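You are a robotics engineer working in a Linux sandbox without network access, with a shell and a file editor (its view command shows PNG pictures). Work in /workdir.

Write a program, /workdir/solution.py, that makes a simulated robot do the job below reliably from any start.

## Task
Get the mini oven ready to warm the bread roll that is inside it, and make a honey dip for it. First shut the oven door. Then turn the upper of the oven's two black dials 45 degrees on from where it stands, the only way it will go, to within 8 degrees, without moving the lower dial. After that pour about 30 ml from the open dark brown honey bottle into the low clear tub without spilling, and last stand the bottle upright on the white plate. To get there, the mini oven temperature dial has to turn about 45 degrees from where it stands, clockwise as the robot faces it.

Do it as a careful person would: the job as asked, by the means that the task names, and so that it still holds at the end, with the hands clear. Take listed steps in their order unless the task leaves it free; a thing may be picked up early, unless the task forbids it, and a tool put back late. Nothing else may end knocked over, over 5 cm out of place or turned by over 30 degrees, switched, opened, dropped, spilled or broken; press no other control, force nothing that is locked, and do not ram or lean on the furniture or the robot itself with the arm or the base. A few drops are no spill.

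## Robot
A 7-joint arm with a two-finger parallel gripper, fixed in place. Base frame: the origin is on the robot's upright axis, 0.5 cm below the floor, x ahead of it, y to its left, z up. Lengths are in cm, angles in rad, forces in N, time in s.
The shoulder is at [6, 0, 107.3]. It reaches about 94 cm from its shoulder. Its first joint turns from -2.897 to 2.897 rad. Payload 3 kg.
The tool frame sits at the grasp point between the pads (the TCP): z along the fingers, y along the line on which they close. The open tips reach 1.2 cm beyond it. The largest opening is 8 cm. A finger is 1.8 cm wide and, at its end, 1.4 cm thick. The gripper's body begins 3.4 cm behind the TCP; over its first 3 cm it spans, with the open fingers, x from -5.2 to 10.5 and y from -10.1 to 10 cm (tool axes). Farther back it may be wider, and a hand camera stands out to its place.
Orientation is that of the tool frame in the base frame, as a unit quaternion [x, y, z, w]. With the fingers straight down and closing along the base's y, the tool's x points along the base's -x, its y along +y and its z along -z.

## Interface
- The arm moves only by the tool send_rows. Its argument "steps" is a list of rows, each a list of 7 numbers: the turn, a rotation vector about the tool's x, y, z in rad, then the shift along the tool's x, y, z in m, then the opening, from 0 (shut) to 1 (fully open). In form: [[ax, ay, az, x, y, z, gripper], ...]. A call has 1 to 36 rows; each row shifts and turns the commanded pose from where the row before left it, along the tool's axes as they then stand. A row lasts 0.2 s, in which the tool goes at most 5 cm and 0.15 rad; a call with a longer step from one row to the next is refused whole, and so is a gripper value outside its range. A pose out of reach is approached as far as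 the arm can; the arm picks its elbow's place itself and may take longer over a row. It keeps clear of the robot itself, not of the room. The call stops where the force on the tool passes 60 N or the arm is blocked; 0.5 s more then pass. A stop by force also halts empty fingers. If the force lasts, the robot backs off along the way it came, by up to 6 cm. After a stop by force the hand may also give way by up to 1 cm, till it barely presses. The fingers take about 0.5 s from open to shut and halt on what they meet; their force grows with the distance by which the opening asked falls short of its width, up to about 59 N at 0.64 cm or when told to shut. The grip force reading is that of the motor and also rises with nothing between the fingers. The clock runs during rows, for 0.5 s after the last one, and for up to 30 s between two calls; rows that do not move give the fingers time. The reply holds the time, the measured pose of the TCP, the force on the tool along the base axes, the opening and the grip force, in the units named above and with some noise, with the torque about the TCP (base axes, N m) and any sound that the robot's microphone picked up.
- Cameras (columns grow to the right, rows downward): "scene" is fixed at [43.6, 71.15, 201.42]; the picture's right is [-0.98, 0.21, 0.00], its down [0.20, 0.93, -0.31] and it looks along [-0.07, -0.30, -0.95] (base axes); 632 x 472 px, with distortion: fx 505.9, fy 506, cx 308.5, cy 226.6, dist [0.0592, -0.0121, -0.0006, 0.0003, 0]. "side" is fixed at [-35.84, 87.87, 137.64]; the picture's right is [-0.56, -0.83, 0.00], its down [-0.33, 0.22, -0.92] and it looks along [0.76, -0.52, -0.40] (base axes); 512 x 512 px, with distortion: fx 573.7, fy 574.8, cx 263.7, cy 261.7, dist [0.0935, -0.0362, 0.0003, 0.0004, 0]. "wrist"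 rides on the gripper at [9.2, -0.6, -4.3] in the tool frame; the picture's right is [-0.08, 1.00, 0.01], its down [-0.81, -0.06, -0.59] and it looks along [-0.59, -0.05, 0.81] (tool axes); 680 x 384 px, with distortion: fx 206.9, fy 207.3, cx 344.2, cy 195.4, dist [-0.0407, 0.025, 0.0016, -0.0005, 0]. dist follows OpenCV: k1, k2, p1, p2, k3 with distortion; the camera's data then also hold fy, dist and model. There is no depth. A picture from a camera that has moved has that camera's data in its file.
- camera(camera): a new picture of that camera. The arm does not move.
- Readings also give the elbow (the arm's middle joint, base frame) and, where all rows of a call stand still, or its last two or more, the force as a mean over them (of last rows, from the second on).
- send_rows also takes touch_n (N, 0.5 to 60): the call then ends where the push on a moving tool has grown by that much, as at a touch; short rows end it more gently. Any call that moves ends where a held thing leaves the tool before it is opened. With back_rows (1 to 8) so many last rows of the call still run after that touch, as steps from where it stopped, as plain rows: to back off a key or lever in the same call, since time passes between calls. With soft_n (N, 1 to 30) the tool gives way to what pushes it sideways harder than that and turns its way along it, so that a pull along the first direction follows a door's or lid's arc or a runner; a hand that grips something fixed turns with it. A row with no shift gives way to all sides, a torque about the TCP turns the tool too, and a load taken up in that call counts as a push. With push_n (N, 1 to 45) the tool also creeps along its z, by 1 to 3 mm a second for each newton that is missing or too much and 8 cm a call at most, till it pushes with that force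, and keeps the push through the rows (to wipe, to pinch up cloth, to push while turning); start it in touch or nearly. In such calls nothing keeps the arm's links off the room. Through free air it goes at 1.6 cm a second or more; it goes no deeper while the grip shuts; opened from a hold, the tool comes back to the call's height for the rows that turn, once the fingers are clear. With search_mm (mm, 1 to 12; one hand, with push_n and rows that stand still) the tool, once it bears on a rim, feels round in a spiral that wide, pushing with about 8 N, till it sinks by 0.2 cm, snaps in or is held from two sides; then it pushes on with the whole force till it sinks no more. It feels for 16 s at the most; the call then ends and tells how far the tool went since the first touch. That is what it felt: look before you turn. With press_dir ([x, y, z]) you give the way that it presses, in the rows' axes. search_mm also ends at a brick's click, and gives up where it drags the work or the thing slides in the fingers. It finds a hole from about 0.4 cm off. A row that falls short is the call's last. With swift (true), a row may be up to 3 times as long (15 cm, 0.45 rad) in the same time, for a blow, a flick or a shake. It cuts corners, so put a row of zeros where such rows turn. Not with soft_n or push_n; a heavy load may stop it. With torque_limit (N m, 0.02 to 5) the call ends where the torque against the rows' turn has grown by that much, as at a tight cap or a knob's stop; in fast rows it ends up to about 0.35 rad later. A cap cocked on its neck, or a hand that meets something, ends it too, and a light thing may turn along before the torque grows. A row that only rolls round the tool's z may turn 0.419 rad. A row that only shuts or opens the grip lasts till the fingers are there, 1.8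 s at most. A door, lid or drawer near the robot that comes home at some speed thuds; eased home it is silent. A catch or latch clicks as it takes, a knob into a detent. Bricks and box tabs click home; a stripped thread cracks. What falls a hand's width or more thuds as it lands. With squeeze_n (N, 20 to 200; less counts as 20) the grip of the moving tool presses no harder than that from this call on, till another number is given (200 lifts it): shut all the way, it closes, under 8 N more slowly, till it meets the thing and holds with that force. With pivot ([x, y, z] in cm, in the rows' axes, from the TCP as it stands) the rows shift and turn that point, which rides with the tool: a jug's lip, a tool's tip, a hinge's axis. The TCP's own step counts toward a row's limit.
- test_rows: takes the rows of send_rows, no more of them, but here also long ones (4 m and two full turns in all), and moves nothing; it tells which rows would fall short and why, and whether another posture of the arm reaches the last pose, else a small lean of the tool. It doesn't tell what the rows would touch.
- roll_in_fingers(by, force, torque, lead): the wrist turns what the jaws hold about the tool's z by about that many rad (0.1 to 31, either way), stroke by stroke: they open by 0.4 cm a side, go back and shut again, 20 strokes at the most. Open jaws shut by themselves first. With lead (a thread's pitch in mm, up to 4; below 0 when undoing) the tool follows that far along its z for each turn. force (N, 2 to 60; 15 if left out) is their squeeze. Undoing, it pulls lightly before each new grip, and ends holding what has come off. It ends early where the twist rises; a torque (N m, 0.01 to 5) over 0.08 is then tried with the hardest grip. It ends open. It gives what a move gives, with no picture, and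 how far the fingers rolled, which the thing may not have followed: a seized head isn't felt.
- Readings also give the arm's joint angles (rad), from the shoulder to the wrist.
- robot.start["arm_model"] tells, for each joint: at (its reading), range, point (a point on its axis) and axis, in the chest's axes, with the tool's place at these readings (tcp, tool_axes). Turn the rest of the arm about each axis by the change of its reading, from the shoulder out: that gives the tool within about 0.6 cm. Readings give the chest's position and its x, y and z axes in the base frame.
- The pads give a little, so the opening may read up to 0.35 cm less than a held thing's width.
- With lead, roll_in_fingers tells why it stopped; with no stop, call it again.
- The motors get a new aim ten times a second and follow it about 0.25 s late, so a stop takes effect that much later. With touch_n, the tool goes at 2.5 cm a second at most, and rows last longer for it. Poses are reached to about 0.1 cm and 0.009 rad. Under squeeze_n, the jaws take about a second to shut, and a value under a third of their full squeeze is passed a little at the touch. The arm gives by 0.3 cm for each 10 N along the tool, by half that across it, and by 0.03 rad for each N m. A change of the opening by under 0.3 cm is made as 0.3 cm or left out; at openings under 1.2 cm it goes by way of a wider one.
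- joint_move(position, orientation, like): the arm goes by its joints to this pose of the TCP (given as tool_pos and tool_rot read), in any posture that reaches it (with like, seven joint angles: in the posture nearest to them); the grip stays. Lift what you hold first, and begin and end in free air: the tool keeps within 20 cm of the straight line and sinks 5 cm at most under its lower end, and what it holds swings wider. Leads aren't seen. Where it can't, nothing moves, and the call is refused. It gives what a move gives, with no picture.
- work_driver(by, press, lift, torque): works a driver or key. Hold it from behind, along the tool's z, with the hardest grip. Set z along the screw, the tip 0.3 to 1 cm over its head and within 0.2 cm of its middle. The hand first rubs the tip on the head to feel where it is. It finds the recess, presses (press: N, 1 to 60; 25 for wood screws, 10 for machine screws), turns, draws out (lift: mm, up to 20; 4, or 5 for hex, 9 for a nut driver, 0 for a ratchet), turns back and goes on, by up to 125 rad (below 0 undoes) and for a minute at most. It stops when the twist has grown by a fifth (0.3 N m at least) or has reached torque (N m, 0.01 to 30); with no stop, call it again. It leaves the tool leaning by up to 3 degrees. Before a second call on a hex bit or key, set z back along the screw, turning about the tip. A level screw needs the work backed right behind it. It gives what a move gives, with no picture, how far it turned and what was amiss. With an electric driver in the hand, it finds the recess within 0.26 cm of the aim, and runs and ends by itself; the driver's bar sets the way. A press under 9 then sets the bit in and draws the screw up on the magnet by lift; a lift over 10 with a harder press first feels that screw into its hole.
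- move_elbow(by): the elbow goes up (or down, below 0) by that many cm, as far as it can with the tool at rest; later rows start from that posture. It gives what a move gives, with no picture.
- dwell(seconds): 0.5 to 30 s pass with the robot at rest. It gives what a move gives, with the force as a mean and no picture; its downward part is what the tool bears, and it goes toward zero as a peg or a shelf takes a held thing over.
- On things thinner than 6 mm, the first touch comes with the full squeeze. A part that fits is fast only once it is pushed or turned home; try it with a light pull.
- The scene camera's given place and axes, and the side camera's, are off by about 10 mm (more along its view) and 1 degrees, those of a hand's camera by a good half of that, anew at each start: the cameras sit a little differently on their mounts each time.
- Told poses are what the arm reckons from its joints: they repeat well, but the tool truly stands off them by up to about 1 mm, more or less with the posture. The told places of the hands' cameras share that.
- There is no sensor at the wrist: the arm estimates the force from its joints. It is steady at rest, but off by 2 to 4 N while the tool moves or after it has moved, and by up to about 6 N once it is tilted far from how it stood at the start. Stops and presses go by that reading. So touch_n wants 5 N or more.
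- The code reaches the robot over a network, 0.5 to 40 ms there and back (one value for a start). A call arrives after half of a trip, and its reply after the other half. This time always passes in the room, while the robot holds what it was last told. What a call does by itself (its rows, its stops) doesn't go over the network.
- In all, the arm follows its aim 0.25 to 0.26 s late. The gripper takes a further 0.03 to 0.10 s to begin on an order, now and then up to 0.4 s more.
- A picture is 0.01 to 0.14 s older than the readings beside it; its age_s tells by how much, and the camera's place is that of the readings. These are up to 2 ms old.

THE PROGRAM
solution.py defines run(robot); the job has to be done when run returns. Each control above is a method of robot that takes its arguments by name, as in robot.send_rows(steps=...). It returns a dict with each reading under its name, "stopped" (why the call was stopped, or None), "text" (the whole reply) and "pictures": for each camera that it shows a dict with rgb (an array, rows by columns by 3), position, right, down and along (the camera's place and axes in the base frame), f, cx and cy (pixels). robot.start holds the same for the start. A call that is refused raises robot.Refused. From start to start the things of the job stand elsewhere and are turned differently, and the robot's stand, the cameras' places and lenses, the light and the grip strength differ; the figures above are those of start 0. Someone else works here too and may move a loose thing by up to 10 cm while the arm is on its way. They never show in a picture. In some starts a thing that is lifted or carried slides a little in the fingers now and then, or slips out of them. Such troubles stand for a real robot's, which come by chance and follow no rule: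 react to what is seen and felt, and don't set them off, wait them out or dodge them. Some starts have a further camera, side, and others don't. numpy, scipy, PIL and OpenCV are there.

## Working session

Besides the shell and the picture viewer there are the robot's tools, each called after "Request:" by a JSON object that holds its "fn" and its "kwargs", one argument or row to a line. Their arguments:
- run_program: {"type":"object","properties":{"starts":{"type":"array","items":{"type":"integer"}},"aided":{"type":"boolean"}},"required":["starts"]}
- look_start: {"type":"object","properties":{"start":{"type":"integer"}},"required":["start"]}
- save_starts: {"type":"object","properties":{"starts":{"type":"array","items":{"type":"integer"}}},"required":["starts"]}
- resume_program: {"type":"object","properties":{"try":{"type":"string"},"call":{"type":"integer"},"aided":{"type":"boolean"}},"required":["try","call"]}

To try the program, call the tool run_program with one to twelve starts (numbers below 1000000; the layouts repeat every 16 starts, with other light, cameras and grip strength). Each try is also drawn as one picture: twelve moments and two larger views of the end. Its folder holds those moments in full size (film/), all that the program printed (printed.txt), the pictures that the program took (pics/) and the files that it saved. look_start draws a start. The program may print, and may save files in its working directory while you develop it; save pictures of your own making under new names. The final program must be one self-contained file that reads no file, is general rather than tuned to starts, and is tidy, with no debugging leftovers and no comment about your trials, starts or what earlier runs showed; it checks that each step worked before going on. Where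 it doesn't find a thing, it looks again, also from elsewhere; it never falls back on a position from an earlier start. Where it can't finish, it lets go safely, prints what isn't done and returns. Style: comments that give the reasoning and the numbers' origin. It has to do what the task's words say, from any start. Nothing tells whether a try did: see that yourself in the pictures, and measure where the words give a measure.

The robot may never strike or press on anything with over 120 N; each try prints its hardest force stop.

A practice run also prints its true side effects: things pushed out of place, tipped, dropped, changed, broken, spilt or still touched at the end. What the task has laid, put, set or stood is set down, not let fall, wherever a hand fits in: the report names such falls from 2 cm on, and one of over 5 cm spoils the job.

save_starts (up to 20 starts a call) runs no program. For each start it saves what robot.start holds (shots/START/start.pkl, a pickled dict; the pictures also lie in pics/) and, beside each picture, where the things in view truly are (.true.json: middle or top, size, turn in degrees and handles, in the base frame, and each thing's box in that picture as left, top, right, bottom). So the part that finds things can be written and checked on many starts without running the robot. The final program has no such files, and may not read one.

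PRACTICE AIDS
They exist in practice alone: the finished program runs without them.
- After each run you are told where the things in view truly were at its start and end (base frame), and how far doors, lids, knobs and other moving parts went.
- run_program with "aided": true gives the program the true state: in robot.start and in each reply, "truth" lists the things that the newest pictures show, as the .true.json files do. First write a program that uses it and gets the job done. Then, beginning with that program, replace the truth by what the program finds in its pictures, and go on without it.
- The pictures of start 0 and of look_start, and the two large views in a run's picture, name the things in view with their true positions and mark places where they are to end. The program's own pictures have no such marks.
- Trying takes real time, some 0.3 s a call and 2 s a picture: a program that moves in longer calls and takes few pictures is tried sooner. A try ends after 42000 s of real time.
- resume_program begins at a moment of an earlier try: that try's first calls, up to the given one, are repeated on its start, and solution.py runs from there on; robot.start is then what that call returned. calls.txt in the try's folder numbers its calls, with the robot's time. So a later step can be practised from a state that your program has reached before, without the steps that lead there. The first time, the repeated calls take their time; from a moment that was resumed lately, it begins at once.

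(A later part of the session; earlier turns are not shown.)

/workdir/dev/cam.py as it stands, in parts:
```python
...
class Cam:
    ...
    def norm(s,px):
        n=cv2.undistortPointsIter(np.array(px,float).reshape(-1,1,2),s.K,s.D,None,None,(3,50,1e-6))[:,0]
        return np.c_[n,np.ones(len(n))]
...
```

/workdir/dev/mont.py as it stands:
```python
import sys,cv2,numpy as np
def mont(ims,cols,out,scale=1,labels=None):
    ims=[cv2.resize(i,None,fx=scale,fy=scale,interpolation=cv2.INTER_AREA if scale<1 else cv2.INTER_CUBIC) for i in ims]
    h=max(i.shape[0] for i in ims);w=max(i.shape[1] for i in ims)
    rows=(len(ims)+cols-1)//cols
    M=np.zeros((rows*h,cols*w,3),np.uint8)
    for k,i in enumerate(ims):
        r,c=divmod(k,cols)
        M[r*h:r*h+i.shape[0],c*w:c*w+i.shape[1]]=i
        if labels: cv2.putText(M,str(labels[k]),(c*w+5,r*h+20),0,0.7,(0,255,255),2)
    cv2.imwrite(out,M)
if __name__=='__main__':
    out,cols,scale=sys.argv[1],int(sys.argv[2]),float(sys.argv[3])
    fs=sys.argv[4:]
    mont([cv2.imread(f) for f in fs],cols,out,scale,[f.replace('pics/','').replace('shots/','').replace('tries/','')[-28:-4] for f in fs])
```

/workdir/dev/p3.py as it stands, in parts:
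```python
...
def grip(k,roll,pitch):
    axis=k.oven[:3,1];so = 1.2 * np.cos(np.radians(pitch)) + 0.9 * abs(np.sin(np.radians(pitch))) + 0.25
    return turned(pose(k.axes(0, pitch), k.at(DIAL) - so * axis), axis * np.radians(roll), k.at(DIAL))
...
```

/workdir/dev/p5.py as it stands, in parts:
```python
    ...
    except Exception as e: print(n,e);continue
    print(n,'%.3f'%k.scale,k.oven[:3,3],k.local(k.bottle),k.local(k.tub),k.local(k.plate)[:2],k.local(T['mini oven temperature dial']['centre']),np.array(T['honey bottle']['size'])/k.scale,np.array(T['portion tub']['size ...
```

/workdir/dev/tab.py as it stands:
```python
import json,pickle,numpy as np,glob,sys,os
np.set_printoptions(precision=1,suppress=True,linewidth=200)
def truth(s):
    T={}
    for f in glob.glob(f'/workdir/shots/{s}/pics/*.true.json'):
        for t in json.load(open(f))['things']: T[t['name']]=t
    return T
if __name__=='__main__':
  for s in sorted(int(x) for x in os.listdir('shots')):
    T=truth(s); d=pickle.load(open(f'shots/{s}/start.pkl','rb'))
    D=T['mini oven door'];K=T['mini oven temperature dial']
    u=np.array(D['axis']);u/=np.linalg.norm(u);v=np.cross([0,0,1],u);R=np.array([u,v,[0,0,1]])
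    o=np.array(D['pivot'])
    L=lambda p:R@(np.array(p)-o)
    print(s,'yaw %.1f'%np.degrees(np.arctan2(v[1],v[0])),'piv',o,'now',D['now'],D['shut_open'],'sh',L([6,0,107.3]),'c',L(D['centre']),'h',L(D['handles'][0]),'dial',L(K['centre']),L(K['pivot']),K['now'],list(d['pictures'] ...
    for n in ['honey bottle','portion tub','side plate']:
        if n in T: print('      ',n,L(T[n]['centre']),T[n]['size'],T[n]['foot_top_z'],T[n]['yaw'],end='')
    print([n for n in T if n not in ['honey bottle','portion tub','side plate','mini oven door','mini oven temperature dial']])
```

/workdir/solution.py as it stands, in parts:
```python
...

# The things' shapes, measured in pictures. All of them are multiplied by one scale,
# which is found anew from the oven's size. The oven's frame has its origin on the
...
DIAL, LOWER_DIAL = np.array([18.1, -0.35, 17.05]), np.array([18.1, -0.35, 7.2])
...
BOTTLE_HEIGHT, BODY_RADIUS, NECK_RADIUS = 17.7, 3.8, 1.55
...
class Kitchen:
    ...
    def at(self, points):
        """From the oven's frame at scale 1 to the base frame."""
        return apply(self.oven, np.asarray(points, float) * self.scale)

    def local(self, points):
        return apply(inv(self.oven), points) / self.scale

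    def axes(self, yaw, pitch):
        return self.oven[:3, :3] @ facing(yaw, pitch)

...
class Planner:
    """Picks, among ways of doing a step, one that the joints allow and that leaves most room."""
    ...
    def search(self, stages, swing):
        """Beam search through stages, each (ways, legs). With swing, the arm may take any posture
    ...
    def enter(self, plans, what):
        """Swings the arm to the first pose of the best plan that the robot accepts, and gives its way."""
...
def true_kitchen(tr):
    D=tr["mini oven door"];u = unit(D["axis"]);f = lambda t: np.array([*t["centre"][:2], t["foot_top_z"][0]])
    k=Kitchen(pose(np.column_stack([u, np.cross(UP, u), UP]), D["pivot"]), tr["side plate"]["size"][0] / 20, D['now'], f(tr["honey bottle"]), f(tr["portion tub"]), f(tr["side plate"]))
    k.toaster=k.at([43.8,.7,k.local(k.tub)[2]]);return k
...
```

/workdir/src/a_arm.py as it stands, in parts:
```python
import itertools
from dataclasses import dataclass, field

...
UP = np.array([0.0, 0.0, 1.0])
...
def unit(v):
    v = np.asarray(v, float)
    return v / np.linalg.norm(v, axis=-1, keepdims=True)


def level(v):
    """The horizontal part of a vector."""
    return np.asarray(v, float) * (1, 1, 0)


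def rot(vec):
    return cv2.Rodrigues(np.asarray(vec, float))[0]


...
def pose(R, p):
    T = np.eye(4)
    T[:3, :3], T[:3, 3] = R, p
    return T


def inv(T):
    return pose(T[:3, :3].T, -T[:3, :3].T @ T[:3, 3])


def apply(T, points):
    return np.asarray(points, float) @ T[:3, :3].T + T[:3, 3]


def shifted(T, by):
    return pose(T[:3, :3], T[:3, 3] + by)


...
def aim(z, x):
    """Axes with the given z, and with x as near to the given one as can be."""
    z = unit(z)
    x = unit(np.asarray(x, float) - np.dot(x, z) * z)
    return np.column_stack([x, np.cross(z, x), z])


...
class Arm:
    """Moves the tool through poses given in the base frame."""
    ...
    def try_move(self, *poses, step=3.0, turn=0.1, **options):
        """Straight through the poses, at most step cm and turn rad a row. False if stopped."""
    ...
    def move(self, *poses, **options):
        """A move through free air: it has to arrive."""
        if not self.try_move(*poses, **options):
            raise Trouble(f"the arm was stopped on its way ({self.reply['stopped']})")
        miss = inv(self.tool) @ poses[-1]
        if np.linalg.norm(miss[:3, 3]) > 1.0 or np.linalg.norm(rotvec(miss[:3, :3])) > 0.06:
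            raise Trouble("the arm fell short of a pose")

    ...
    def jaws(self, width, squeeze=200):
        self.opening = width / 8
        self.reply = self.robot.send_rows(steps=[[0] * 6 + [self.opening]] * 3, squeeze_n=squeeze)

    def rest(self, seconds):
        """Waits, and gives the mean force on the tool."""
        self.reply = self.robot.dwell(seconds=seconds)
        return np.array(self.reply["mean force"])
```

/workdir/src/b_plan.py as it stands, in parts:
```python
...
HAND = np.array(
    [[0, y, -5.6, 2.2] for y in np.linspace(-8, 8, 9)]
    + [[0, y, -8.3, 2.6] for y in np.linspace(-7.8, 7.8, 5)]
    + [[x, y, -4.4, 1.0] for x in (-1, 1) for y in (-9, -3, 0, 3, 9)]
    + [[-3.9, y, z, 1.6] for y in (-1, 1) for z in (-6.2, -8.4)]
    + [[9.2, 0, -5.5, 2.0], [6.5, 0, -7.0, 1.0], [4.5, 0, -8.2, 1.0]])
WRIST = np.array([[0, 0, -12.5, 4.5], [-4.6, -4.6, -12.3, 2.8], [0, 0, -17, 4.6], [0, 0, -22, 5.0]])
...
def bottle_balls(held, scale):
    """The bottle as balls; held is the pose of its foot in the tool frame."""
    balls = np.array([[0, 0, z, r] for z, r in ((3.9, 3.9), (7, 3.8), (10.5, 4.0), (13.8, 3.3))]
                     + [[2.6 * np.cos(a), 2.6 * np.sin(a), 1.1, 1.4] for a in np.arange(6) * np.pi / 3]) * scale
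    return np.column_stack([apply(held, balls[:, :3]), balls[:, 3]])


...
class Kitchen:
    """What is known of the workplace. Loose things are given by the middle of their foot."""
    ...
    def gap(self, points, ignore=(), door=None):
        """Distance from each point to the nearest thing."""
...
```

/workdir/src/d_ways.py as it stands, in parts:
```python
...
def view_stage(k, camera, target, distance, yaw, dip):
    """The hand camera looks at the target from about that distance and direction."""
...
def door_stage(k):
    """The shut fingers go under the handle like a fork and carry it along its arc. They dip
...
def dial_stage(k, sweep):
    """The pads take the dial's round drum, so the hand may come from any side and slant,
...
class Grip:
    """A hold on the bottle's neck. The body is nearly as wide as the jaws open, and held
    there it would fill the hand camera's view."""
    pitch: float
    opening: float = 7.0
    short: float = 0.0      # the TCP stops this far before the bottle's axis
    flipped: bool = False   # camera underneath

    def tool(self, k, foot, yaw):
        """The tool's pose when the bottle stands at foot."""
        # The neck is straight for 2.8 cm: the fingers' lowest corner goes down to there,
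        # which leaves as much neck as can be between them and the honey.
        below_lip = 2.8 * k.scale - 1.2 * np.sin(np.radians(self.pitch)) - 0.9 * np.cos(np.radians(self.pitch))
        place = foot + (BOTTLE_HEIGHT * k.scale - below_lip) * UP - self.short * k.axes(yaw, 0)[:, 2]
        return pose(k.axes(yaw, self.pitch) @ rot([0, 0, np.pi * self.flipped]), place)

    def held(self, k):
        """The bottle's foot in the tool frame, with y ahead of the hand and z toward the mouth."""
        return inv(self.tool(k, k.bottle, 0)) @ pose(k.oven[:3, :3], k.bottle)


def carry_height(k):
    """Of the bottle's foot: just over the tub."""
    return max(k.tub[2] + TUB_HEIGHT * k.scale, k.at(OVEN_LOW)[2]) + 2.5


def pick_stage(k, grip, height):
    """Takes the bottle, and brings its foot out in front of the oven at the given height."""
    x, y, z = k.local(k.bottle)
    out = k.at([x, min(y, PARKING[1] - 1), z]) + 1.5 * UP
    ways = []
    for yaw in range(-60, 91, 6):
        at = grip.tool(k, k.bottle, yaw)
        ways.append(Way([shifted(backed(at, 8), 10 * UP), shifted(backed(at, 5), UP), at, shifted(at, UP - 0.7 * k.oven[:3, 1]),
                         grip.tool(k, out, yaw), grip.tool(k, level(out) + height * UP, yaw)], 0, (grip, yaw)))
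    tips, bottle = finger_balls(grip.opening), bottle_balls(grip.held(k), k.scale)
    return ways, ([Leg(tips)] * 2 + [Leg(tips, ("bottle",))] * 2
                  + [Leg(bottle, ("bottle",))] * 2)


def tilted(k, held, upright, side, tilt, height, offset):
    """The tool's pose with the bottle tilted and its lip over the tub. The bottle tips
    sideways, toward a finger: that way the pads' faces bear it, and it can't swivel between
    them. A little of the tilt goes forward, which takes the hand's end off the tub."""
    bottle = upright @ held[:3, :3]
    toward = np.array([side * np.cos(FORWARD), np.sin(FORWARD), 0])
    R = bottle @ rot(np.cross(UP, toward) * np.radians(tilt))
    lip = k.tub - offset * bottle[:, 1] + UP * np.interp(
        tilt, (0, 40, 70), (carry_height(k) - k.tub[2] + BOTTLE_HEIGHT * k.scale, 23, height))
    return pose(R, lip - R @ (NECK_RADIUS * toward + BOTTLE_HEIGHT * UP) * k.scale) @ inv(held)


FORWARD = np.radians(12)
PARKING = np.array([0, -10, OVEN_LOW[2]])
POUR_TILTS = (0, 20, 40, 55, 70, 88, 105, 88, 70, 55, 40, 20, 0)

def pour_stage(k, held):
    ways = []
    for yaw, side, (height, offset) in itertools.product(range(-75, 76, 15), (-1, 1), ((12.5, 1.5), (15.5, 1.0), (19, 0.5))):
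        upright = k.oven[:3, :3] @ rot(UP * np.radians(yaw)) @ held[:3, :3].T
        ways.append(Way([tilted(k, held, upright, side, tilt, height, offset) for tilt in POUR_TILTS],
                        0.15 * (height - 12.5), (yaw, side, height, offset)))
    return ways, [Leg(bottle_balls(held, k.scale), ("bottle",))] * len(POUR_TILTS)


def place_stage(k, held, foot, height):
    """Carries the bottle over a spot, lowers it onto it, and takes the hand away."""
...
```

View /workdir/viz/a.png

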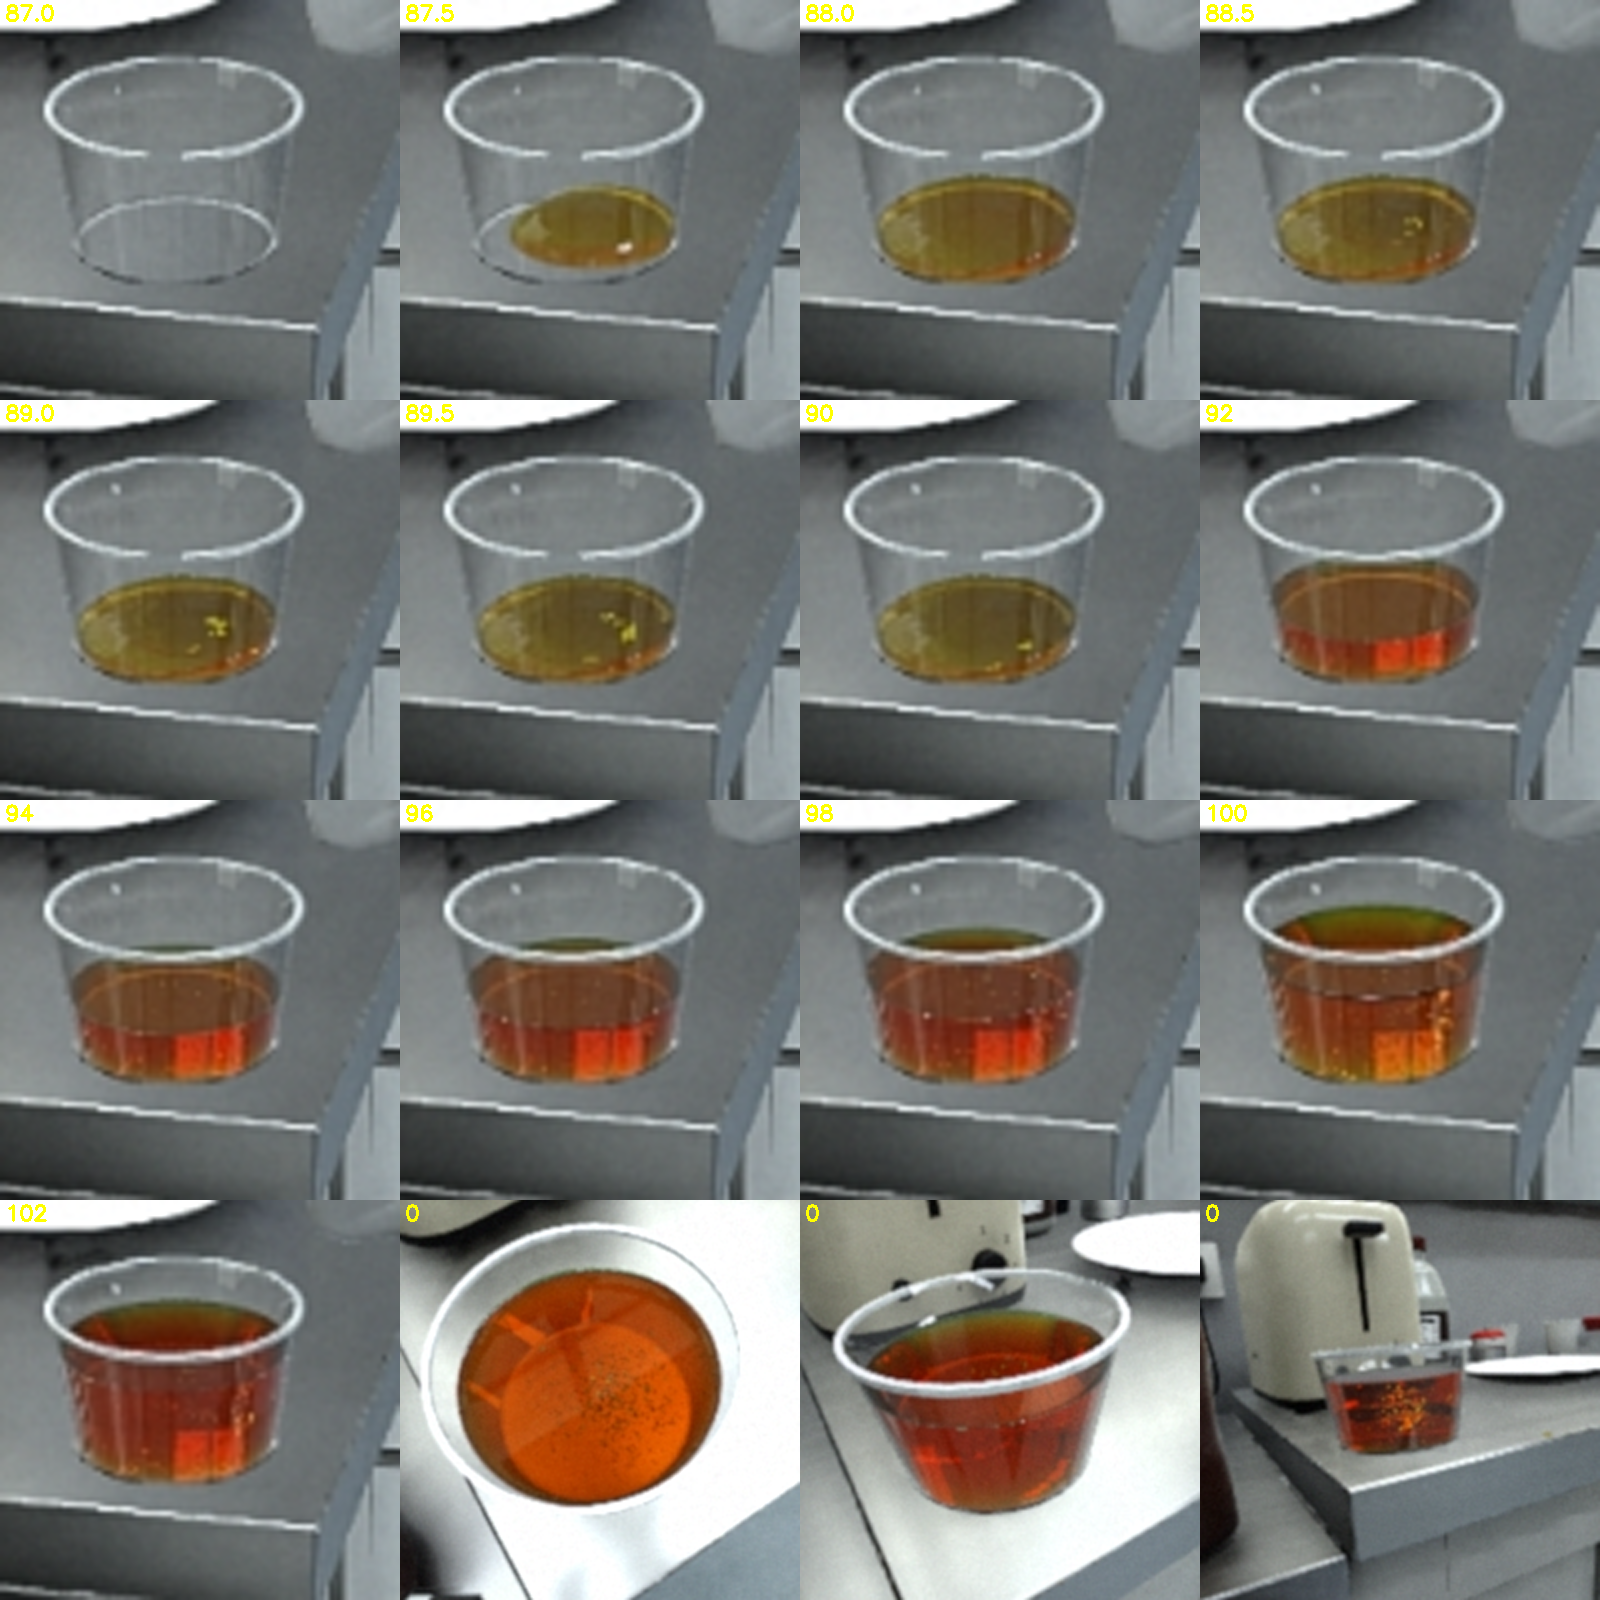

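```bash
cd /workdir
cat >> dev/off.py <<'E'
from mont import mont
def proj(p,X):
    T=pose(aim(p['along'],p['right']),p['position']);K=np.array([[p['f'],0,p['cx']],[0,p['fy'],p['cy']],[0,0,1]])
    return cv2.projectPoints(apply(inv(T),np.atleast_2d(X)),np.zeros(3),np.zeros(3),K,np.array(p['dist'],float))[0][:,0]
E
cat > dev/m6.py <<'E'
exec(open('/workdir/dev/off.py').read())
kd,log=pickle.load(open('runs/009_start0/log.pkl','rb'));k=Kitchen(**kd)
for a,T,w,s,t in log[10:-3]:
    c=np.median(w['rgb'][190:250,30:100].reshape(-1,3),0)+.5
    x,y=proj(s,k.tub+3*UP)[0].astype(int);col=s['rgb'][y-45:y+45,x-9:x-2].astype(float).mean(1);yl=np.log(col[:,1]/col[:,2])+np.log(col[:,0]/col[:,2]);i=np.flatnonzero(yl>.5)
    print(a,c,np.log(c[0]/c[1:]),(i[0],i[-1]) if len(i) else '')
print(proj(s,[k.tub,k.tub+UP,k.tub+level(unit(k.tub-s['position']))]))
for f in sorted(glob.glob('runs/005_start0/pics/*wrist.png'))[5:11]:
    c=np.median(cv2.imread(f)[190:215,80:120,::-1].reshape(-1,3),0)+.5;print(c,np.log(c[0]/c[1:]))
def hand_gap(k,T,load,ign):
    b=np.vstack([WRIST,HAND,load]);return (k.gap(apply(T,b[:,:3]),ign)-b[:,3]).min()
np.set_printoptions(precision=1)
for pitch in (10,20):
  held=Grip(pitch).held(k)
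  for g in (20,25):
    FORWARD=np.radians(g)
    for h,o in ((11,1),(11,2),(12,1),(12,2),(14,1)):
        up=k.oven[:3,:3]@rot(UP*np.radians(-40))@held[:3,:3].T
        print(pitch,g,h,o,np.array([hand_gap(k,tilted(k,held,up,-1,t,h,o),bottle_balls(held,1),('bottle',)) for t in (0,20,40,55,62,70,78,88,105)]))
E
python dev/m6.py
```

```text
87.0 [150.5 156.5 157.5] [-0.04 -0.05] 
87.5 [115.5 100.5   5.5] [0.14 3.04] (np.int64(43), np.int64(59))
88.0 [128.5 106.5  11.5] [0.19 2.41] (np.int64(40), np.int64(63))
88.5 [106.5  87.5   9.5] [0.2  2.42] (np.int64(40), np.int64(63))
89.0 [111.5  92.5  11.5] [0.19 2.27] (np.int64(40), np.int64(63))
89.5 [111.5  93.5  12.5] [0.18 2.19] (np.int64(40), np.int64(63))
90 [109.5  91.5  12.5] [0.18 2.17] (np.int64(40), np.int64(63))
92 [134.5  91.5   9.5] [0.39 2.65] (np.int64(37), np.int64(63))
94 [139.5  88.5   7.5] [0.46 2.92] (np.int64(37), np.int64(63))
96 [149.5  85.5   6.5] [0.56 3.14] (np.int64(31), np.int64(63))
98 [139.5  68.5   5.5] [0.71 3.23] (np.int64(29), np.int64(63))
100 [144.5  84.5   5.5] [0.54 3.27] (np.int64(24), np.int64(63))
102 [152.5  52.5   4.5] [1.07 3.52] (np.int64(23), np.int64(63))
[[225.95 290.16]
 [225.81 285.38]
 [225.89 288.07]]
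[197.5 206.5 209.5] [-0.04 -0.06]
[202.5 191.5  15. ] [0.06 2.6 ]
[162.5 142.5   1.5] [0.13 4.69]
[150.5 123.5   1.5] [0.2  4.61]
[152.5 119.5  12.5] [0.24 2.5 ]
[138.5  92.5   2.5] [0.4  4.01]
10 20 11 1 [2.2 1.1 5.1 4.  2.5 0.8 1.6 1.7 2. ]
10 20 11 2 [2.2 1.3 5.3 4.3 2.7 1.1 2.  2.6 2.9]
10 20 12 1 [2.2 1.1 5.1 4.4 3.2 1.6 1.9 1.8 2.1]
10 20 12 2 [2.2 1.3 5.3 4.7 3.4 1.9 2.8 2.8 3. ]
10 20 14 1 [2.2 1.1 5.1 5.2 4.5 2.8 2.8 2.7 3. ]
10 25 11 1 [2.2 1.2 5.1 4.1 2.5 0.8 1.8 2.3 2.5]
10 25 11 2 [2.2 1.4 5.4 4.4 2.8 1.2 2.1 3.  3.5]
10 25 12 1 [2.2 1.2 5.1 4.5 3.2 1.6 2.6 2.5 2.7]
10 25 12 2 [2.2 1.4 5.4 4.8 3.4 2.  2.9 3.4 3.7]
10 25 14 1 [2.2 1.2 5.1 5.2 4.6 3.4 3.6 3.5 3.8]
20 20 11 1 [2.2 1.1 5.1 4.  2.5 0.8 1.4 1.4 1.5]
20 20 11 2 [2.2 1.3 5.3 4.3 2.7 1.1 2.  2.3 2.4]
20 20 12 1 [2.2 1.1 5.1 4.4 3.2 1.6 1.7 1.5 1.5]
20 20 12 2 [2.2 1.3 5.3 4.7 3.4 1.9 2.5 2.4 2.5]
20 20 14 1 [2.2 1.1 5.1 5.2 4.5 3.  2.7 2.4 2.4]
20 25 11 1 [2.2 1.2 5.1 4.1 2.5 0.8 1.8 2.  2. ]
20 25 11 2 [2.2 1.4 5.4 4.4 2.8 1.2 2.1 2.9 3. ]
20 25 12 1 [2.2 1.2 5.1 4.5 3.2 1.6 2.4 2.2 2.2]
20 25 12 2 [2.2 1.4 5.4 4.8 3.4 2.  2.9 3.  3.1]
20 25 14 1 [2.2 1.2 5.1 5.2 4.6 3.4 3.5 3.2 3.2]
```

```bash
cd /workdir
python - <<'E'
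p='src/d_ways.py';s=open(p).read()
old=s[s.index("    flipped: bool"):s.index("    def held(self")]
new='''    flipped: bool = False   # camera underneath
    reach: float = 2.7      # the fingers' lowest corner lies this far under the lip, where the shoulder begins

    def tool(self, k, foot, yaw):
        """The tool's pose when the bottle stands at foot."""
        corner = 1.2 * np.sin(np.radians(self.pitch)) + 0.9 * np.cos(np.radians(self.pitch))
        place = foot + ((BOTTLE_HEIGHT - self.reach) * k.scale + corner) * UP - self.short * k.axes(yaw, 0)[:, 2]
        return pose(k.axes(yaw, self.pitch) @ rot([0, 0, np.pi * self.flipped]), place)

'''
s=s.replace(old,new)
s=s.replace("FORWARD = np.radians(12)","FORWARD = np.radians(20)").replace("((12.5, 1.5), (15.5, 1.0), (19, 0.5))","((12, 1.3), (14.5, 1.0), (18, 1.5))").replace("0.15 * (height - 12.5)","0.6 * (height - 12)")
s=s.replace("tilt, (0, 40, 70), (carry_height(k) - k.tub[2] + BOTTLE_HEIGHT * k.scale, 23, height))","tilt, (20, 55, 75), (carry_height(k) - k.tub[2] + BOTTLE_HEIGHT * k.scale, max(16.5, height), height))")
s=s.replace("POUR_TILTS = (0, 20, 40, 55, 70, 88, 105, 88, 70, 55, 40, 20, 0)","POUR_TILTS = (0, 20, 38, 55, 75, 90, 105, 90, 75, 55, 38, 20, 0)")
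s=s.replace("], 0, (grip, yaw)))","],\n                        grip.short + 0.01 * abs(yaw), (grip, yaw)))")
open(p,'w').write(s)
p='src/a_arm.py';s=open(p).read()
s=s.replace("from dataclasses import dataclass, field","from dataclasses import dataclass, field, replace")
open(p,'w').write(s)
E
cat > dev/job1.py <<'E'
import pickle, time
np.set_printoptions(precision=2, suppress=True, linewidth=200)
def truth(reply): return {t["name"]: t for t in reply["truth"]}
def proj(p,X):
    T=pose(aim(p['along'],p['right']),p['position']);K=np.array([[p['f'],0,p['cx']],[0,p['fy'],p['cy']],[0,0,1]])
    c=apply(inv(T),np.atleast_2d(X));px=cv2.projectPoints(c,np.zeros(3),np.zeros(3),K,np.array(p['dist'],float))[0][:,0]
    px[np.hypot(c[:,0],c[:,1])>2.6*c[:,2]]=-9;return px
class Job:
    def __init__(s,robot):
        s.robot=robot;s.arm=Arm(robot);s.k=Kitchen();s.P=Planner(s.arm,s.k);s.log=[];s.tr={};s.held=None
        p=robot.start['pictures']['wrist'];s.cam=inv(s.arm.tool)@pose(aim(p['along'],p['right']),p['position'])
        s.update(truth(robot.start),'start')
    def update(s,tr,tag):
        s.tr.update(tr);tr=s.tr;k=s.k
        D=tr["mini oven door"];u = unit(D["axis"]);f = lambda t: np.array([*t["centre"][:2], t["foot_top_z"][0]])
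        if k.oven is None: k.oven=pose(np.column_stack([u, np.cross(UP, u), UP]), D["pivot"]);k.scale=tr["side plate"]["size"][0] / 20
        k.door=D['now']
        for a,n in (('bottle','honey bottle'),('tub','portion tub'),('plate','side plate')):
            if a=='bottle' and s.held is not None: continue
            old=getattr(k,a);new=f(tr[n])
            if old is not None and np.linalg.norm(old-new)>.45: print('  MOVED',a,tag,s.arm.reply['time'],k.local(old),k.local(new))
            setattr(k,a,new)
        if k.toaster is None:k.toaster=k.at([43.8,.7,k.local(k.tub)[2]])
    def snap(s,c,tag):
        r=s.robot.camera(camera=c);t=truth(r);s.update(t,tag)
        s.log.append(dict(tag=tag,cam=c,tool=s.arm.tool,width=s.arm.width,truth=dict(s.tr),time=s.arm.reply['time'],held=s.held,force=s.arm.reply.get('mean force')))
        if s.held is not None and 'honey bottle' in t:
            d=apply(inv(s.arm.tool@s.held),t['honey bottle']['centre'])-UP*8.85*s.k.scale
            if np.linalg.norm(d-s.slid)>.25: print('  SLID',tag,s.arm.reply['time'],d,s.arm.width);s.slid=d
        return r['pictures'][c]
    def look(s,tag): s.snap('scene',tag);s.snap('wrist',tag)
    def view(s,tag,*a):
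        s.P.enter(s.P.search([view_stage(s.k,s.cam,*a)],True),'look '+tag);s.look(tag)
    def door(s):
        arm,k=s.arm,s.k
        arm.jaws(0);s.snap('wrist','shutjaws');w=s.P.enter(s.P.search([door_stage(k)],True),'door')
        arm.move(*w.poses[1:3]);arm.try_move(*w.poses[3:-3],step=1.3)
        arm.try_move(shifted(w.poses[-3],1*k.oven[:3,1]),step=.3,touch_n=15)
        arm.move(*w.poses[-2:]);k.door=0;arm.jaws(8)
    def pick(s,grips,height,later):
        arm,k=s.arm,s.k
        for _ in range(3):
            w=s.P.enter([p for g in grips for p in s.P.search([pick_stage(k,g,height)]+later(g.held(k)),True)],'bottle');g,yaw=w.detail
            was=k.bottle;arm.jaws(g.opening);s.look('high')
            if np.linalg.norm(was-k.bottle)>.5: continue
            arm.move(w.poses[1]);s.snap('wrist','pre')
            if np.linalg.norm(was-k.bottle)<.5: break
            arm.move(w.poses[0])
        ws=[]
        for reach in (2.7,2.35,2.0):
            g=replace(g,reach=reach);arm.jaws(g.opening);arm.move(g.tool(k,was,yaw),step=.5);arm.jaws(0,20);ws.append(arm.width)
            if arm.width<2*NECK_RADIUS*k.scale+.3: break
        arm.jaws(0);s.held=g.held(k);s.slid=np.zeros(3);print('pick',g.pitch,g.short,yaw,ws,arm.reply['grip_force'],'collar az',round(s.tr['honey bottle']['yaw']-np.degrees(np.arctan2(k.oven[1,0],k.oven[0,0]))-yaw)%360)
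        s.snap('wrist','gripped');arm.move(*w.poses[3:],step=1.5);s.snap('wrist','lifted')
    def place(s,w):
        arm,k=s.arm,s.k
        arm.move(*w.poses[:2],step=2);s.snap('wrist','over')
        arm.try_move(shifted(w.poses[2],-1.5*UP),step=.15,touch_n=8);print('place',w.detail,round(arm.tool[2,3]-w.poses[2][2,3],2),arm.reply['force'][2])
        k.bottle=(arm.tool@s.held)[:3,3];arm.jaws(7);s.held=None;arm.move(*w.poses[3:]);s.look('placed');arm.jaws(8)
    def carry(s,foot,h):
        k=s.k
        s.pick((Grip(10),Grip(30),Grip(20,4.4,.6),Grip(70,5,0,True)),h,lambda held:[place_stage(k,held,foot(),h)])
        s.place(s.P.search([place_stage(k,s.held,foot(),h)],False)[0][2])
    def dial(s):
        arm,k=s.arm,s.k
        arm.jaws(5);w=s.P.enter(s.P.search([dial_stage(k,45)],True),'dial')
        arm.move(w.poses[1]);s.snap('wrist','dialpre')
        arm.move(w.poses[2],step=.5);arm.jaws(0,30);print('dial',w.detail,arm.width,arm.reply['force'])
        arm.try_move(w.poses[3],turn=.05)
        arm.jaws(5);arm.move(w.poses[4]);s.snap('wrist','dialpost');arm.move(w.poses[5]);arm.jaws(8)
    def floor(s,p):
        k=s.k;g=np.mgrid[-3.8:3.81:.2,-3.8:3.81:.2].reshape(2,-1).T;g=g[np.hypot(*g.T)<3.7]*k.scale
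        px=proj(p,k.tub+np.c_[g,np.full(len(g),.5)]).round().astype(int);ok=((px>=0)&(px<(680,384))).all(1)
        return np.log(cv2.GaussianBlur(p['rgb'],(0,0),1)[px[ok,1],px[ok,0]]+2.)
    def amount(s,tag):
        c=s.floor(s.snap('wrist',tag))-s.ref
        if not len(c): return 0
        return np.mean((c[:,0]-c[:,2]>.4)*(c[:,0]-c[:,1]))/.255*np.pi*(3.7*s.k.scale)**2
    def pour(s):
        arm,k=s.arm,s.k;h=carry_height(k)
        plans=s.P.search([pour_stage(k,s.held),place_stage(k,s.held,k.plate+.5*UP,h)],False) or s.P.search([pour_stage(k,s.held)],False)
        w=plans[0][2];print('pour',w.detail);yaw,side,height,offset=w.detail
        T=lambda a:tilted(k,s.held,w.poses[0][:3,:3],side,a,height,offset)
        arm.move(*w.poses[:3],step=2);s.look('tilt38');arm.move(T(55),step=2)
        s.ref=np.median(s.floor(s.snap('wrist','tilt55')),0);a=58;V=0
        for pulse in range(3):
            t=arm.reply['time'];rate=0;out=[]
            while a<105:
                if rate<1.2: a+=1 if V>.3 else 2 if a<72 else 1.5;arm.move(T(a));out.append(f'[{a:g}]' if V>.3 else '')
                f=arm.rest(.5)[2];new=s.amount(f'pour {a}');rate=(new-V)/(arm.reply['time']-t);t=arm.reply['time'];V=new
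                if V>.3: out.append(f'{V:.1f}/{f:.2f}')
                if V+1+.9*rate>30: break
            arm.move(T(a-12),T(a-22),turn=.13);arm.rest(3);arm.move(T(55));arm.rest(2);V=s.amount('settled');print(' ',*filter(None,out),'end',a,'-> %.1f'%V)
            if V>26: break
            a-=4;arm.move(T(a));V=s.amount(f'again {a}')
        arm.move(T(38),T(20),T(0),step=1.5);s.look('upright')
    def run(s):
        k=s.k
        s.view('top',k.at([30,-5,5]),45,0,80);s.view('tub',k.tub,30,-10,55);s.view('front',k.at([8,-5,8]),38,0,45)
        s.door();s.view('shut',k.at(DIAL),24,0,45)
        park=k.at(PARKING);s.carry(lambda:park,park[2]+1.5)
        s.view('dial0',k.at(DIAL),20,0,30);s.dial();s.view('dial1',k.at(DIAL),20,0,30)
        h=carry_height(k)
        s.pick((Grip(10),),h,lambda held:[pour_stage(k,held)]);s.pour()
        plans=s.P.search([place_stage(k,s.held,k.plate+.5*UP,h)],False)
        s.place((plans or s.P.search([place_stage(k,s.held,park,h)],False))[0][2])
        if not plans: s.carry(lambda:k.plate+.5*UP,h)
        s.view('endtop',k.tub,20,-20,80)
        try: s.view('endlow',k.tub,17,-45,22)
        except Trouble: pass
        print(s.tr['mini oven door']['now'],s.tr['mini oven temperature dial']['now'],set(s.tr['portion tub'])-{'name','centre','size','yaw','tilt','box','foot_top_z'})
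def run(robot):
    j=Job(robot)
    try: j.run()
    except Trouble as e: print('TROUBLE',e,j.arm.reply['time']);j.look('trouble')
    finally: pickle.dump(j.log,open('log.pkl','wb'))
E
cat src/*.py dev/job1.py > solution.py
```

```text
(no output)
```

Request:
{"fn": "run_program", "kwargs": {
  "starts": [1,3,7],
  "aided": true
}}

```text
start 1: the program ran to its end; ended at 203 s after 185 calls; force stops 0; side effects: none; picture: runs/010_start1/film.png
truly, at the start (base frame, cm): mini oven door middle [23.7, 62.8, 92.3], turned to 88.0 degrees (shut 0.0, open 88.0); mini oven temperature dial middle [45.7, 52.1, 108.9], turned to 0.0 degrees (shut 0.0, open 270.0); honey bottle middle [43.3, 39.2, 98.5], turned 57.0 degrees; portion tub middle [53.3, 28.5, 90.4], turned 34.0 degrees; side plate middle [76.5, 13.7, 88.3], turned 119.0 degrees
truly, at the end (base frame, cm): mini oven door middle [33.2, 70.3, 104.0], turned to -0.0 degrees (shut 0.0, open 88.0); mini oven temperature dial middle [45.7, 52.1, 108.9], turned to 45.6 degrees (shut 0.0, open 270.0); honey bottle middle [76.7, 13.7, 96.8], turned 8.0 degrees; portion tub middle [53.3, 28.5, 90.4], turned 34.0 degrees; side plate middle [76.3, 13.8, 88.3], turned 119.0 degrees; toaster cancel button middle [62.5, 36.3, 91.3], slid to -0.0 (shut 0.0, open 0.2); toaster browning dial middle [66.0, 31.1, 91.3], turned to 100.0 degrees (shut 0.0, open 250.0); mini oven timer dial middle [45.7, 52.1, 99.1], turned to -0.0 degrees (shut 0.0, open 270.0); toaster lever middle [73.2, 40.7, 100.3], slid to -0.0 (shut 0.0, open 7.8); toaster middle [75.8, 42.8, 97.1], turned -52.0 degrees; left base unit door middle [55.6, 20.5, 49.4], turned to 0.0 degrees (shut 0.0, open 108.0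)
truly, parts that move: mini oven door turns from 0 (shut) to 88 (open) degrees: 88 at the start, -0 to 88 on the way, -0 at the end; mini oven temperature dial turns from 0 (shut) to 270 (open) degrees: 0 at the start, 0 to 45.6 on the way, 45.6 at the end; mini oven timer dial turns from 0 (shut) to 270 (open) degrees: -0 at the start, -0 to -0 on the way, -0 at the end; toaster browning dial turns from 0 (shut) to 250 (open) degrees: 100 at the start, 100 to 100 on the way, 100 at the end; toaster lever slides from 0 (shut) to 78 (open) mm: -0 at the start, -0 to -0 on the way, -0 at the end; toaster cancel button slides from 0 (shut) to 2 (open) mm: -0 at the start, -0 to -0 on the way, -0 at the end; kitchen timer dial turns from 0 (shut) to 355 (open) degrees: 0 at the start, 0 to 0 on the way, 0 at the end; left base unit door turns from 0 (shut) to 108 (open) degrees: 0 at the start, 0 to 0 on the way, 0 at the end
pick 30 0.0 0 [3.71, 3.2] 38.4 collar az 109
place 0 -0.01 -3.1
dial (90, -10) 3.16 [2.3, -7.0, 0.3]
pick 10 0.0 0 [3.74, 3.2] 38.6 collar az 105
pour (-45, -1, 12, 1.3)
  0.9/-4.28 [92.5] 4.8/-4.60 4.8/-4.59 [93.5] 12.6/-5.02 18.8/-4.95 18.0/-4.90 [94.5] 23.3/-4.75 23.2/-4.72 [95.5] 32.9/-4.68 end 95.5 -> 26.6
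  MOVED plate over 186.0 [67.42 -0.92 -4.6 ] [90.12 -0.81 -4.6 ]
place -45 0.14 -3.8
  MOVED plate endtop 195.9 [90.12 -0.81 -4.6 ] [67.21 -1.01 -4.6 ]
-0.0 45.6 set()

start 3: the program ran to its end; ended at 120 s after 79 calls; force stops 0; side effects: none; picture: runs/010_start3/film.png
truly, at the start (base frame, cm): mini oven door middle [57.8, 34.2, 86.6], turned to 88.0 degrees (shut 0.0, open 88.0); mini oven temperature dial middle [69.6, 12.8, 103.3], turned to -0.0 degrees (shut 0.0, open 270.0); honey bottle middle [64.8, 4.7, 92.9], turned -140.0 degrees; portion tub middle [62.2, -11.1, 91.0], turned -86.0 degrees; side plate middle [72.3, -33.1, 89.0], turned 81.0 degrees; mini oven timer dial middle [69.6, 12.8, 93.4], turned to -0.0 degrees (shut 0.0, open 270.0)
truly, at the end (base frame, cm): mini oven door middle [69.9, 34.9, 98.4], turned to -0.0 degrees (shut 0.0, open 88.0); mini oven temperature dial middle [69.6, 12.8, 103.3], turned to 44.4 degrees (shut 0.0, open 270.0); honey bottle middle [58.9, 30.5, 92.9], turned -113.0 degrees; portion tub middle [62.2, -11.1, 91.0], turned -86.0 degrees; side plate middle [72.3, -33.1, 89.0], turned 81.0 degrees; mini oven timer dial middle [69.6, 12.8, 93.4], turned to -0.0 degrees (shut 0.0, open 270.0)
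truly, parts that move: mini oven door turns from 0 (shut) to 88 (open) degrees: 88 at the start, -0 to 88 on the way, -0 at the end; mini oven temperature dial turns from 0 (shut) to 270 (open) degrees: -0 at the start, -0 to 44.4 on the way, 44.4 at the end; mini oven timer dial turns from 0 (shut) to 270 (open) degrees: -0 at the start, -0 to -0 on the way, -0 at the end; toaster lever slides from 0 (shut) to 74 (open) mm: -0 at the start, -0 to -0 on the way, -0 at the end; toaster browning dial turns from 0 (shut) to 250 (open) degrees: 100 at the start, 100 to 100 on the way, 100 at the end; toaster cancel button slides from 0 (shut) to 2 (open) mm: -0 at the start, -0 to -0 on the way, -0 at the end
pick 30 0.0 0 [3.71, 3.17] 54.4 collar az 307
place 30 0.05 -4.6
dial (90, -20) 3.1 [0.0, 0.7, -1.5]
pick 10 0.0 0 [4.48, 3.2] 54.6 collar az 333
TROUBLE the arm was stopped on its way (stopped in row 7: the held thing left the tool; the commanded pose is now the measured one) 120.4
  SLID trouble 120.4 [ 0.05 -0.14 -6.72] 2.18

start 7: the program ran to its end; ended at 209 s after 195 calls; force stops 0; side effects: none; picture: runs/010_start7/film.png
truly, at the start (base frame, cm): mini oven door middle [34.1, 64.7, 88.7], turned to 88.0 degrees (shut 0.0, open 88.0); mini oven temperature dial middle [45.3, 42.1, 105.8], turned to -0.0 degrees (shut 0.0, open 270.0); honey bottle middle [49.9, 33.9, 95.1], turned 27.0 degrees; portion tub middle [37.6, 14.1, 93.2], turned 91.0 degrees; side plate middle [48.2, -6.8, 91.1], turned -79.0 degrees; toaster lever middle [60.2, 16.3, 104.2], slid to -0.0 (shut 0.0, open 8.5); toaster middle [63.4, 16.3, 100.7], turned -90.0 degrees; glue box middle [71.4, -0.8, 101.4], turned -9.0 degrees; toaster browning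 dial middle [48.8, 13.1, 94.3], turned to 100.0 degrees (shut 0.0, open 250.0); toaster cancel button middle [49.1, 19.3, 94.3], slid to -0.0 (shut 0.0, open 0.2); toaster plug middle [88.8, 6.2, 109.7], turned -90.0 degrees; mini oven plug middle [88.6, 28.9, 109.7], turned -90.0 degrees; kitchen timer dial middle [67.7, -12.7, 95.0], turned to 0.0 degrees (shut 0.0, open 355.0); kitchen timer middle [67.7, -12.7, 91.9], turned -120.0 degrees; jar lid middle [66.5, -26.6, 105.3], turned -55.0 degrees; toaster cord middle [85.3, 7.7, 95.2]
truly, at the end (base frame, cm): mini oven door middle [46.6, 64.8, 100.8], turned to -0.0 degrees (shut 0.0, open 88.0); mini oven temperature dial middle [45.3, 42.1, 105.8], turned to 45.2 degrees (shut 0.0, open 270.0); honey bottle middle [48.2, -6.6, 99.8], turned -89.0 degrees; portion tub middle [37.6, 14.1, 93.2], turned 91.0 degrees; side plate middle [48.2, -6.8, 91.1], turned -79.0 degrees; toaster cancel button middle [49.1, 19.3, 94.3], slid to -0.0 (shut 0.0, open 0.2); toaster browning dial middle [48.8, 13.1, 94.3], turned to 100.0 degrees (shut 0.0, open 250.0); mini oven timer dial middle [45.3, 42.1, 95.7], turned to -0.0 degrees (shut 0.0, open 270.0); toaster lever middle [60.2, 16.3, 104.2], slid to -0.0 (shut 0.0, open 8.5); toaster middle [63.4, 16.3, 100.7], turned -90.0 degrees
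truly, parts that move: mini oven door turns from 0 (shut) to 88 (open) degrees: 88 at the start, 0 to 88 on the way, -0 at the end; mini oven temperature dial turns from 0 (shut) to 270 (open) degrees: -0 at the start, -0 to 45.2 on the way, 45.2 at the end; toaster lever slides from 0 (shut) to 85 (open) mm: -0 at the start, -0 to -0 on the way, -0 at the end; toaster browning dial turns from 0 (shut) to 250 (open) degrees: 100 at the start, 100 to 100 on the way, 100 at the end; toaster cancel button slides from 0 (shut) to 2 (open) mm: -0 at the start, -0 to -0 on the way, -0 at the end; kitchen timer dial turns from 0 (shut) to 355 (open) degrees: 0 at the start, 0 to 0 on the way, 0 at the end; mini oven timer dial turns from 0 (shut) to 270 (open) degrees: -0 at the start, -0 to -0 on the way, -0 at the end
pick 70 0 72 [3.28] 20.9 collar az 44
place 0 0.13 -1.3
dial (75, 0) 3.28 [-1.4, 1.2, -0.8]
pick 10 0.0 0 [3.28] 20.8 collar az 44
  SLID lifted 101.8 [ 0.19 -0.15 -0.18] 3.28
pour (-45, -1, 12, 1.3)
  SLID pour 79.5 131.3 [-0.07 -0.14 -0.17] 3.24
  1.4/-6.53 [88] 6.3/-6.62 6.2/-6.58 [89] 6.3/-6.66 [90] 21.3/-6.32 end 90.0 -> 20.0
  [87] 25.4/-5.50 [88] 16.1/-6.12 [89] 27.6/-6.40 end 89.0 -> 22.4
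  [86] 26.7/-4.69 [87] 26.1/-5.44 [88] 28.1/-5.12 end 88.0 -> 16.6
  MOVED plate over 196.2 [65.64  0.9   1.75] [89.31 -1.38  1.75]
place -45 0.34 -4.7
  MOVED plate endtop 206.1 [89.31 -1.38  1.75] [65.64  0.9   1.75]
-0.0 45.2 set()
```

```bash
cd /workdir
cat >> dev/off.py <<'E'
import json
def pic(f):
    d=json.load(open(f[:-4]+'.json'));d['rgb']=cv2.imread(f)[...,::-1].copy();d['file']=f;return d
def load(run):
    log=pickle.load(open(f'/workdir/runs/{run}/log.pkl','rb'));fs=[f for f in sorted(glob.glob(f'/workdir/runs/{run}/pics/*.png'),key=lambda f:int(f.split('/')[-1].split('_')[0])) if '/000_' not in f]
    assert len(fs)==len(log),(len(fs),len(log))
    for l,f in zip(log,fs): l['file']=f
    return log
E
cat > dev/show.py <<'E'
exec(open('/workdir/dev/off.py').read())
import re
cols,scale,cam,pat,sl=int(sys.argv[1]),float(sys.argv[2]),sys.argv[3],sys.argv[4],eval('slice(%s)'%sys.argv[5])
ims=[];lab=[]
for run in sys.argv[6:]:
    for l in [l for l in load(run) if l['cam']==cam and re.match(pat,l['tag'])][sl]: ims.append(cv2.imread(l['file']));lab.append(run.split('start')[1]+' '+l['tag'])
mont(ims,cols,'viz/a.png',scale,lab)
E
python dev/show.py 4 .7 wrist 'pour|settled|again|end' '-20,None' 010_start7
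```

```text
(no output)
```

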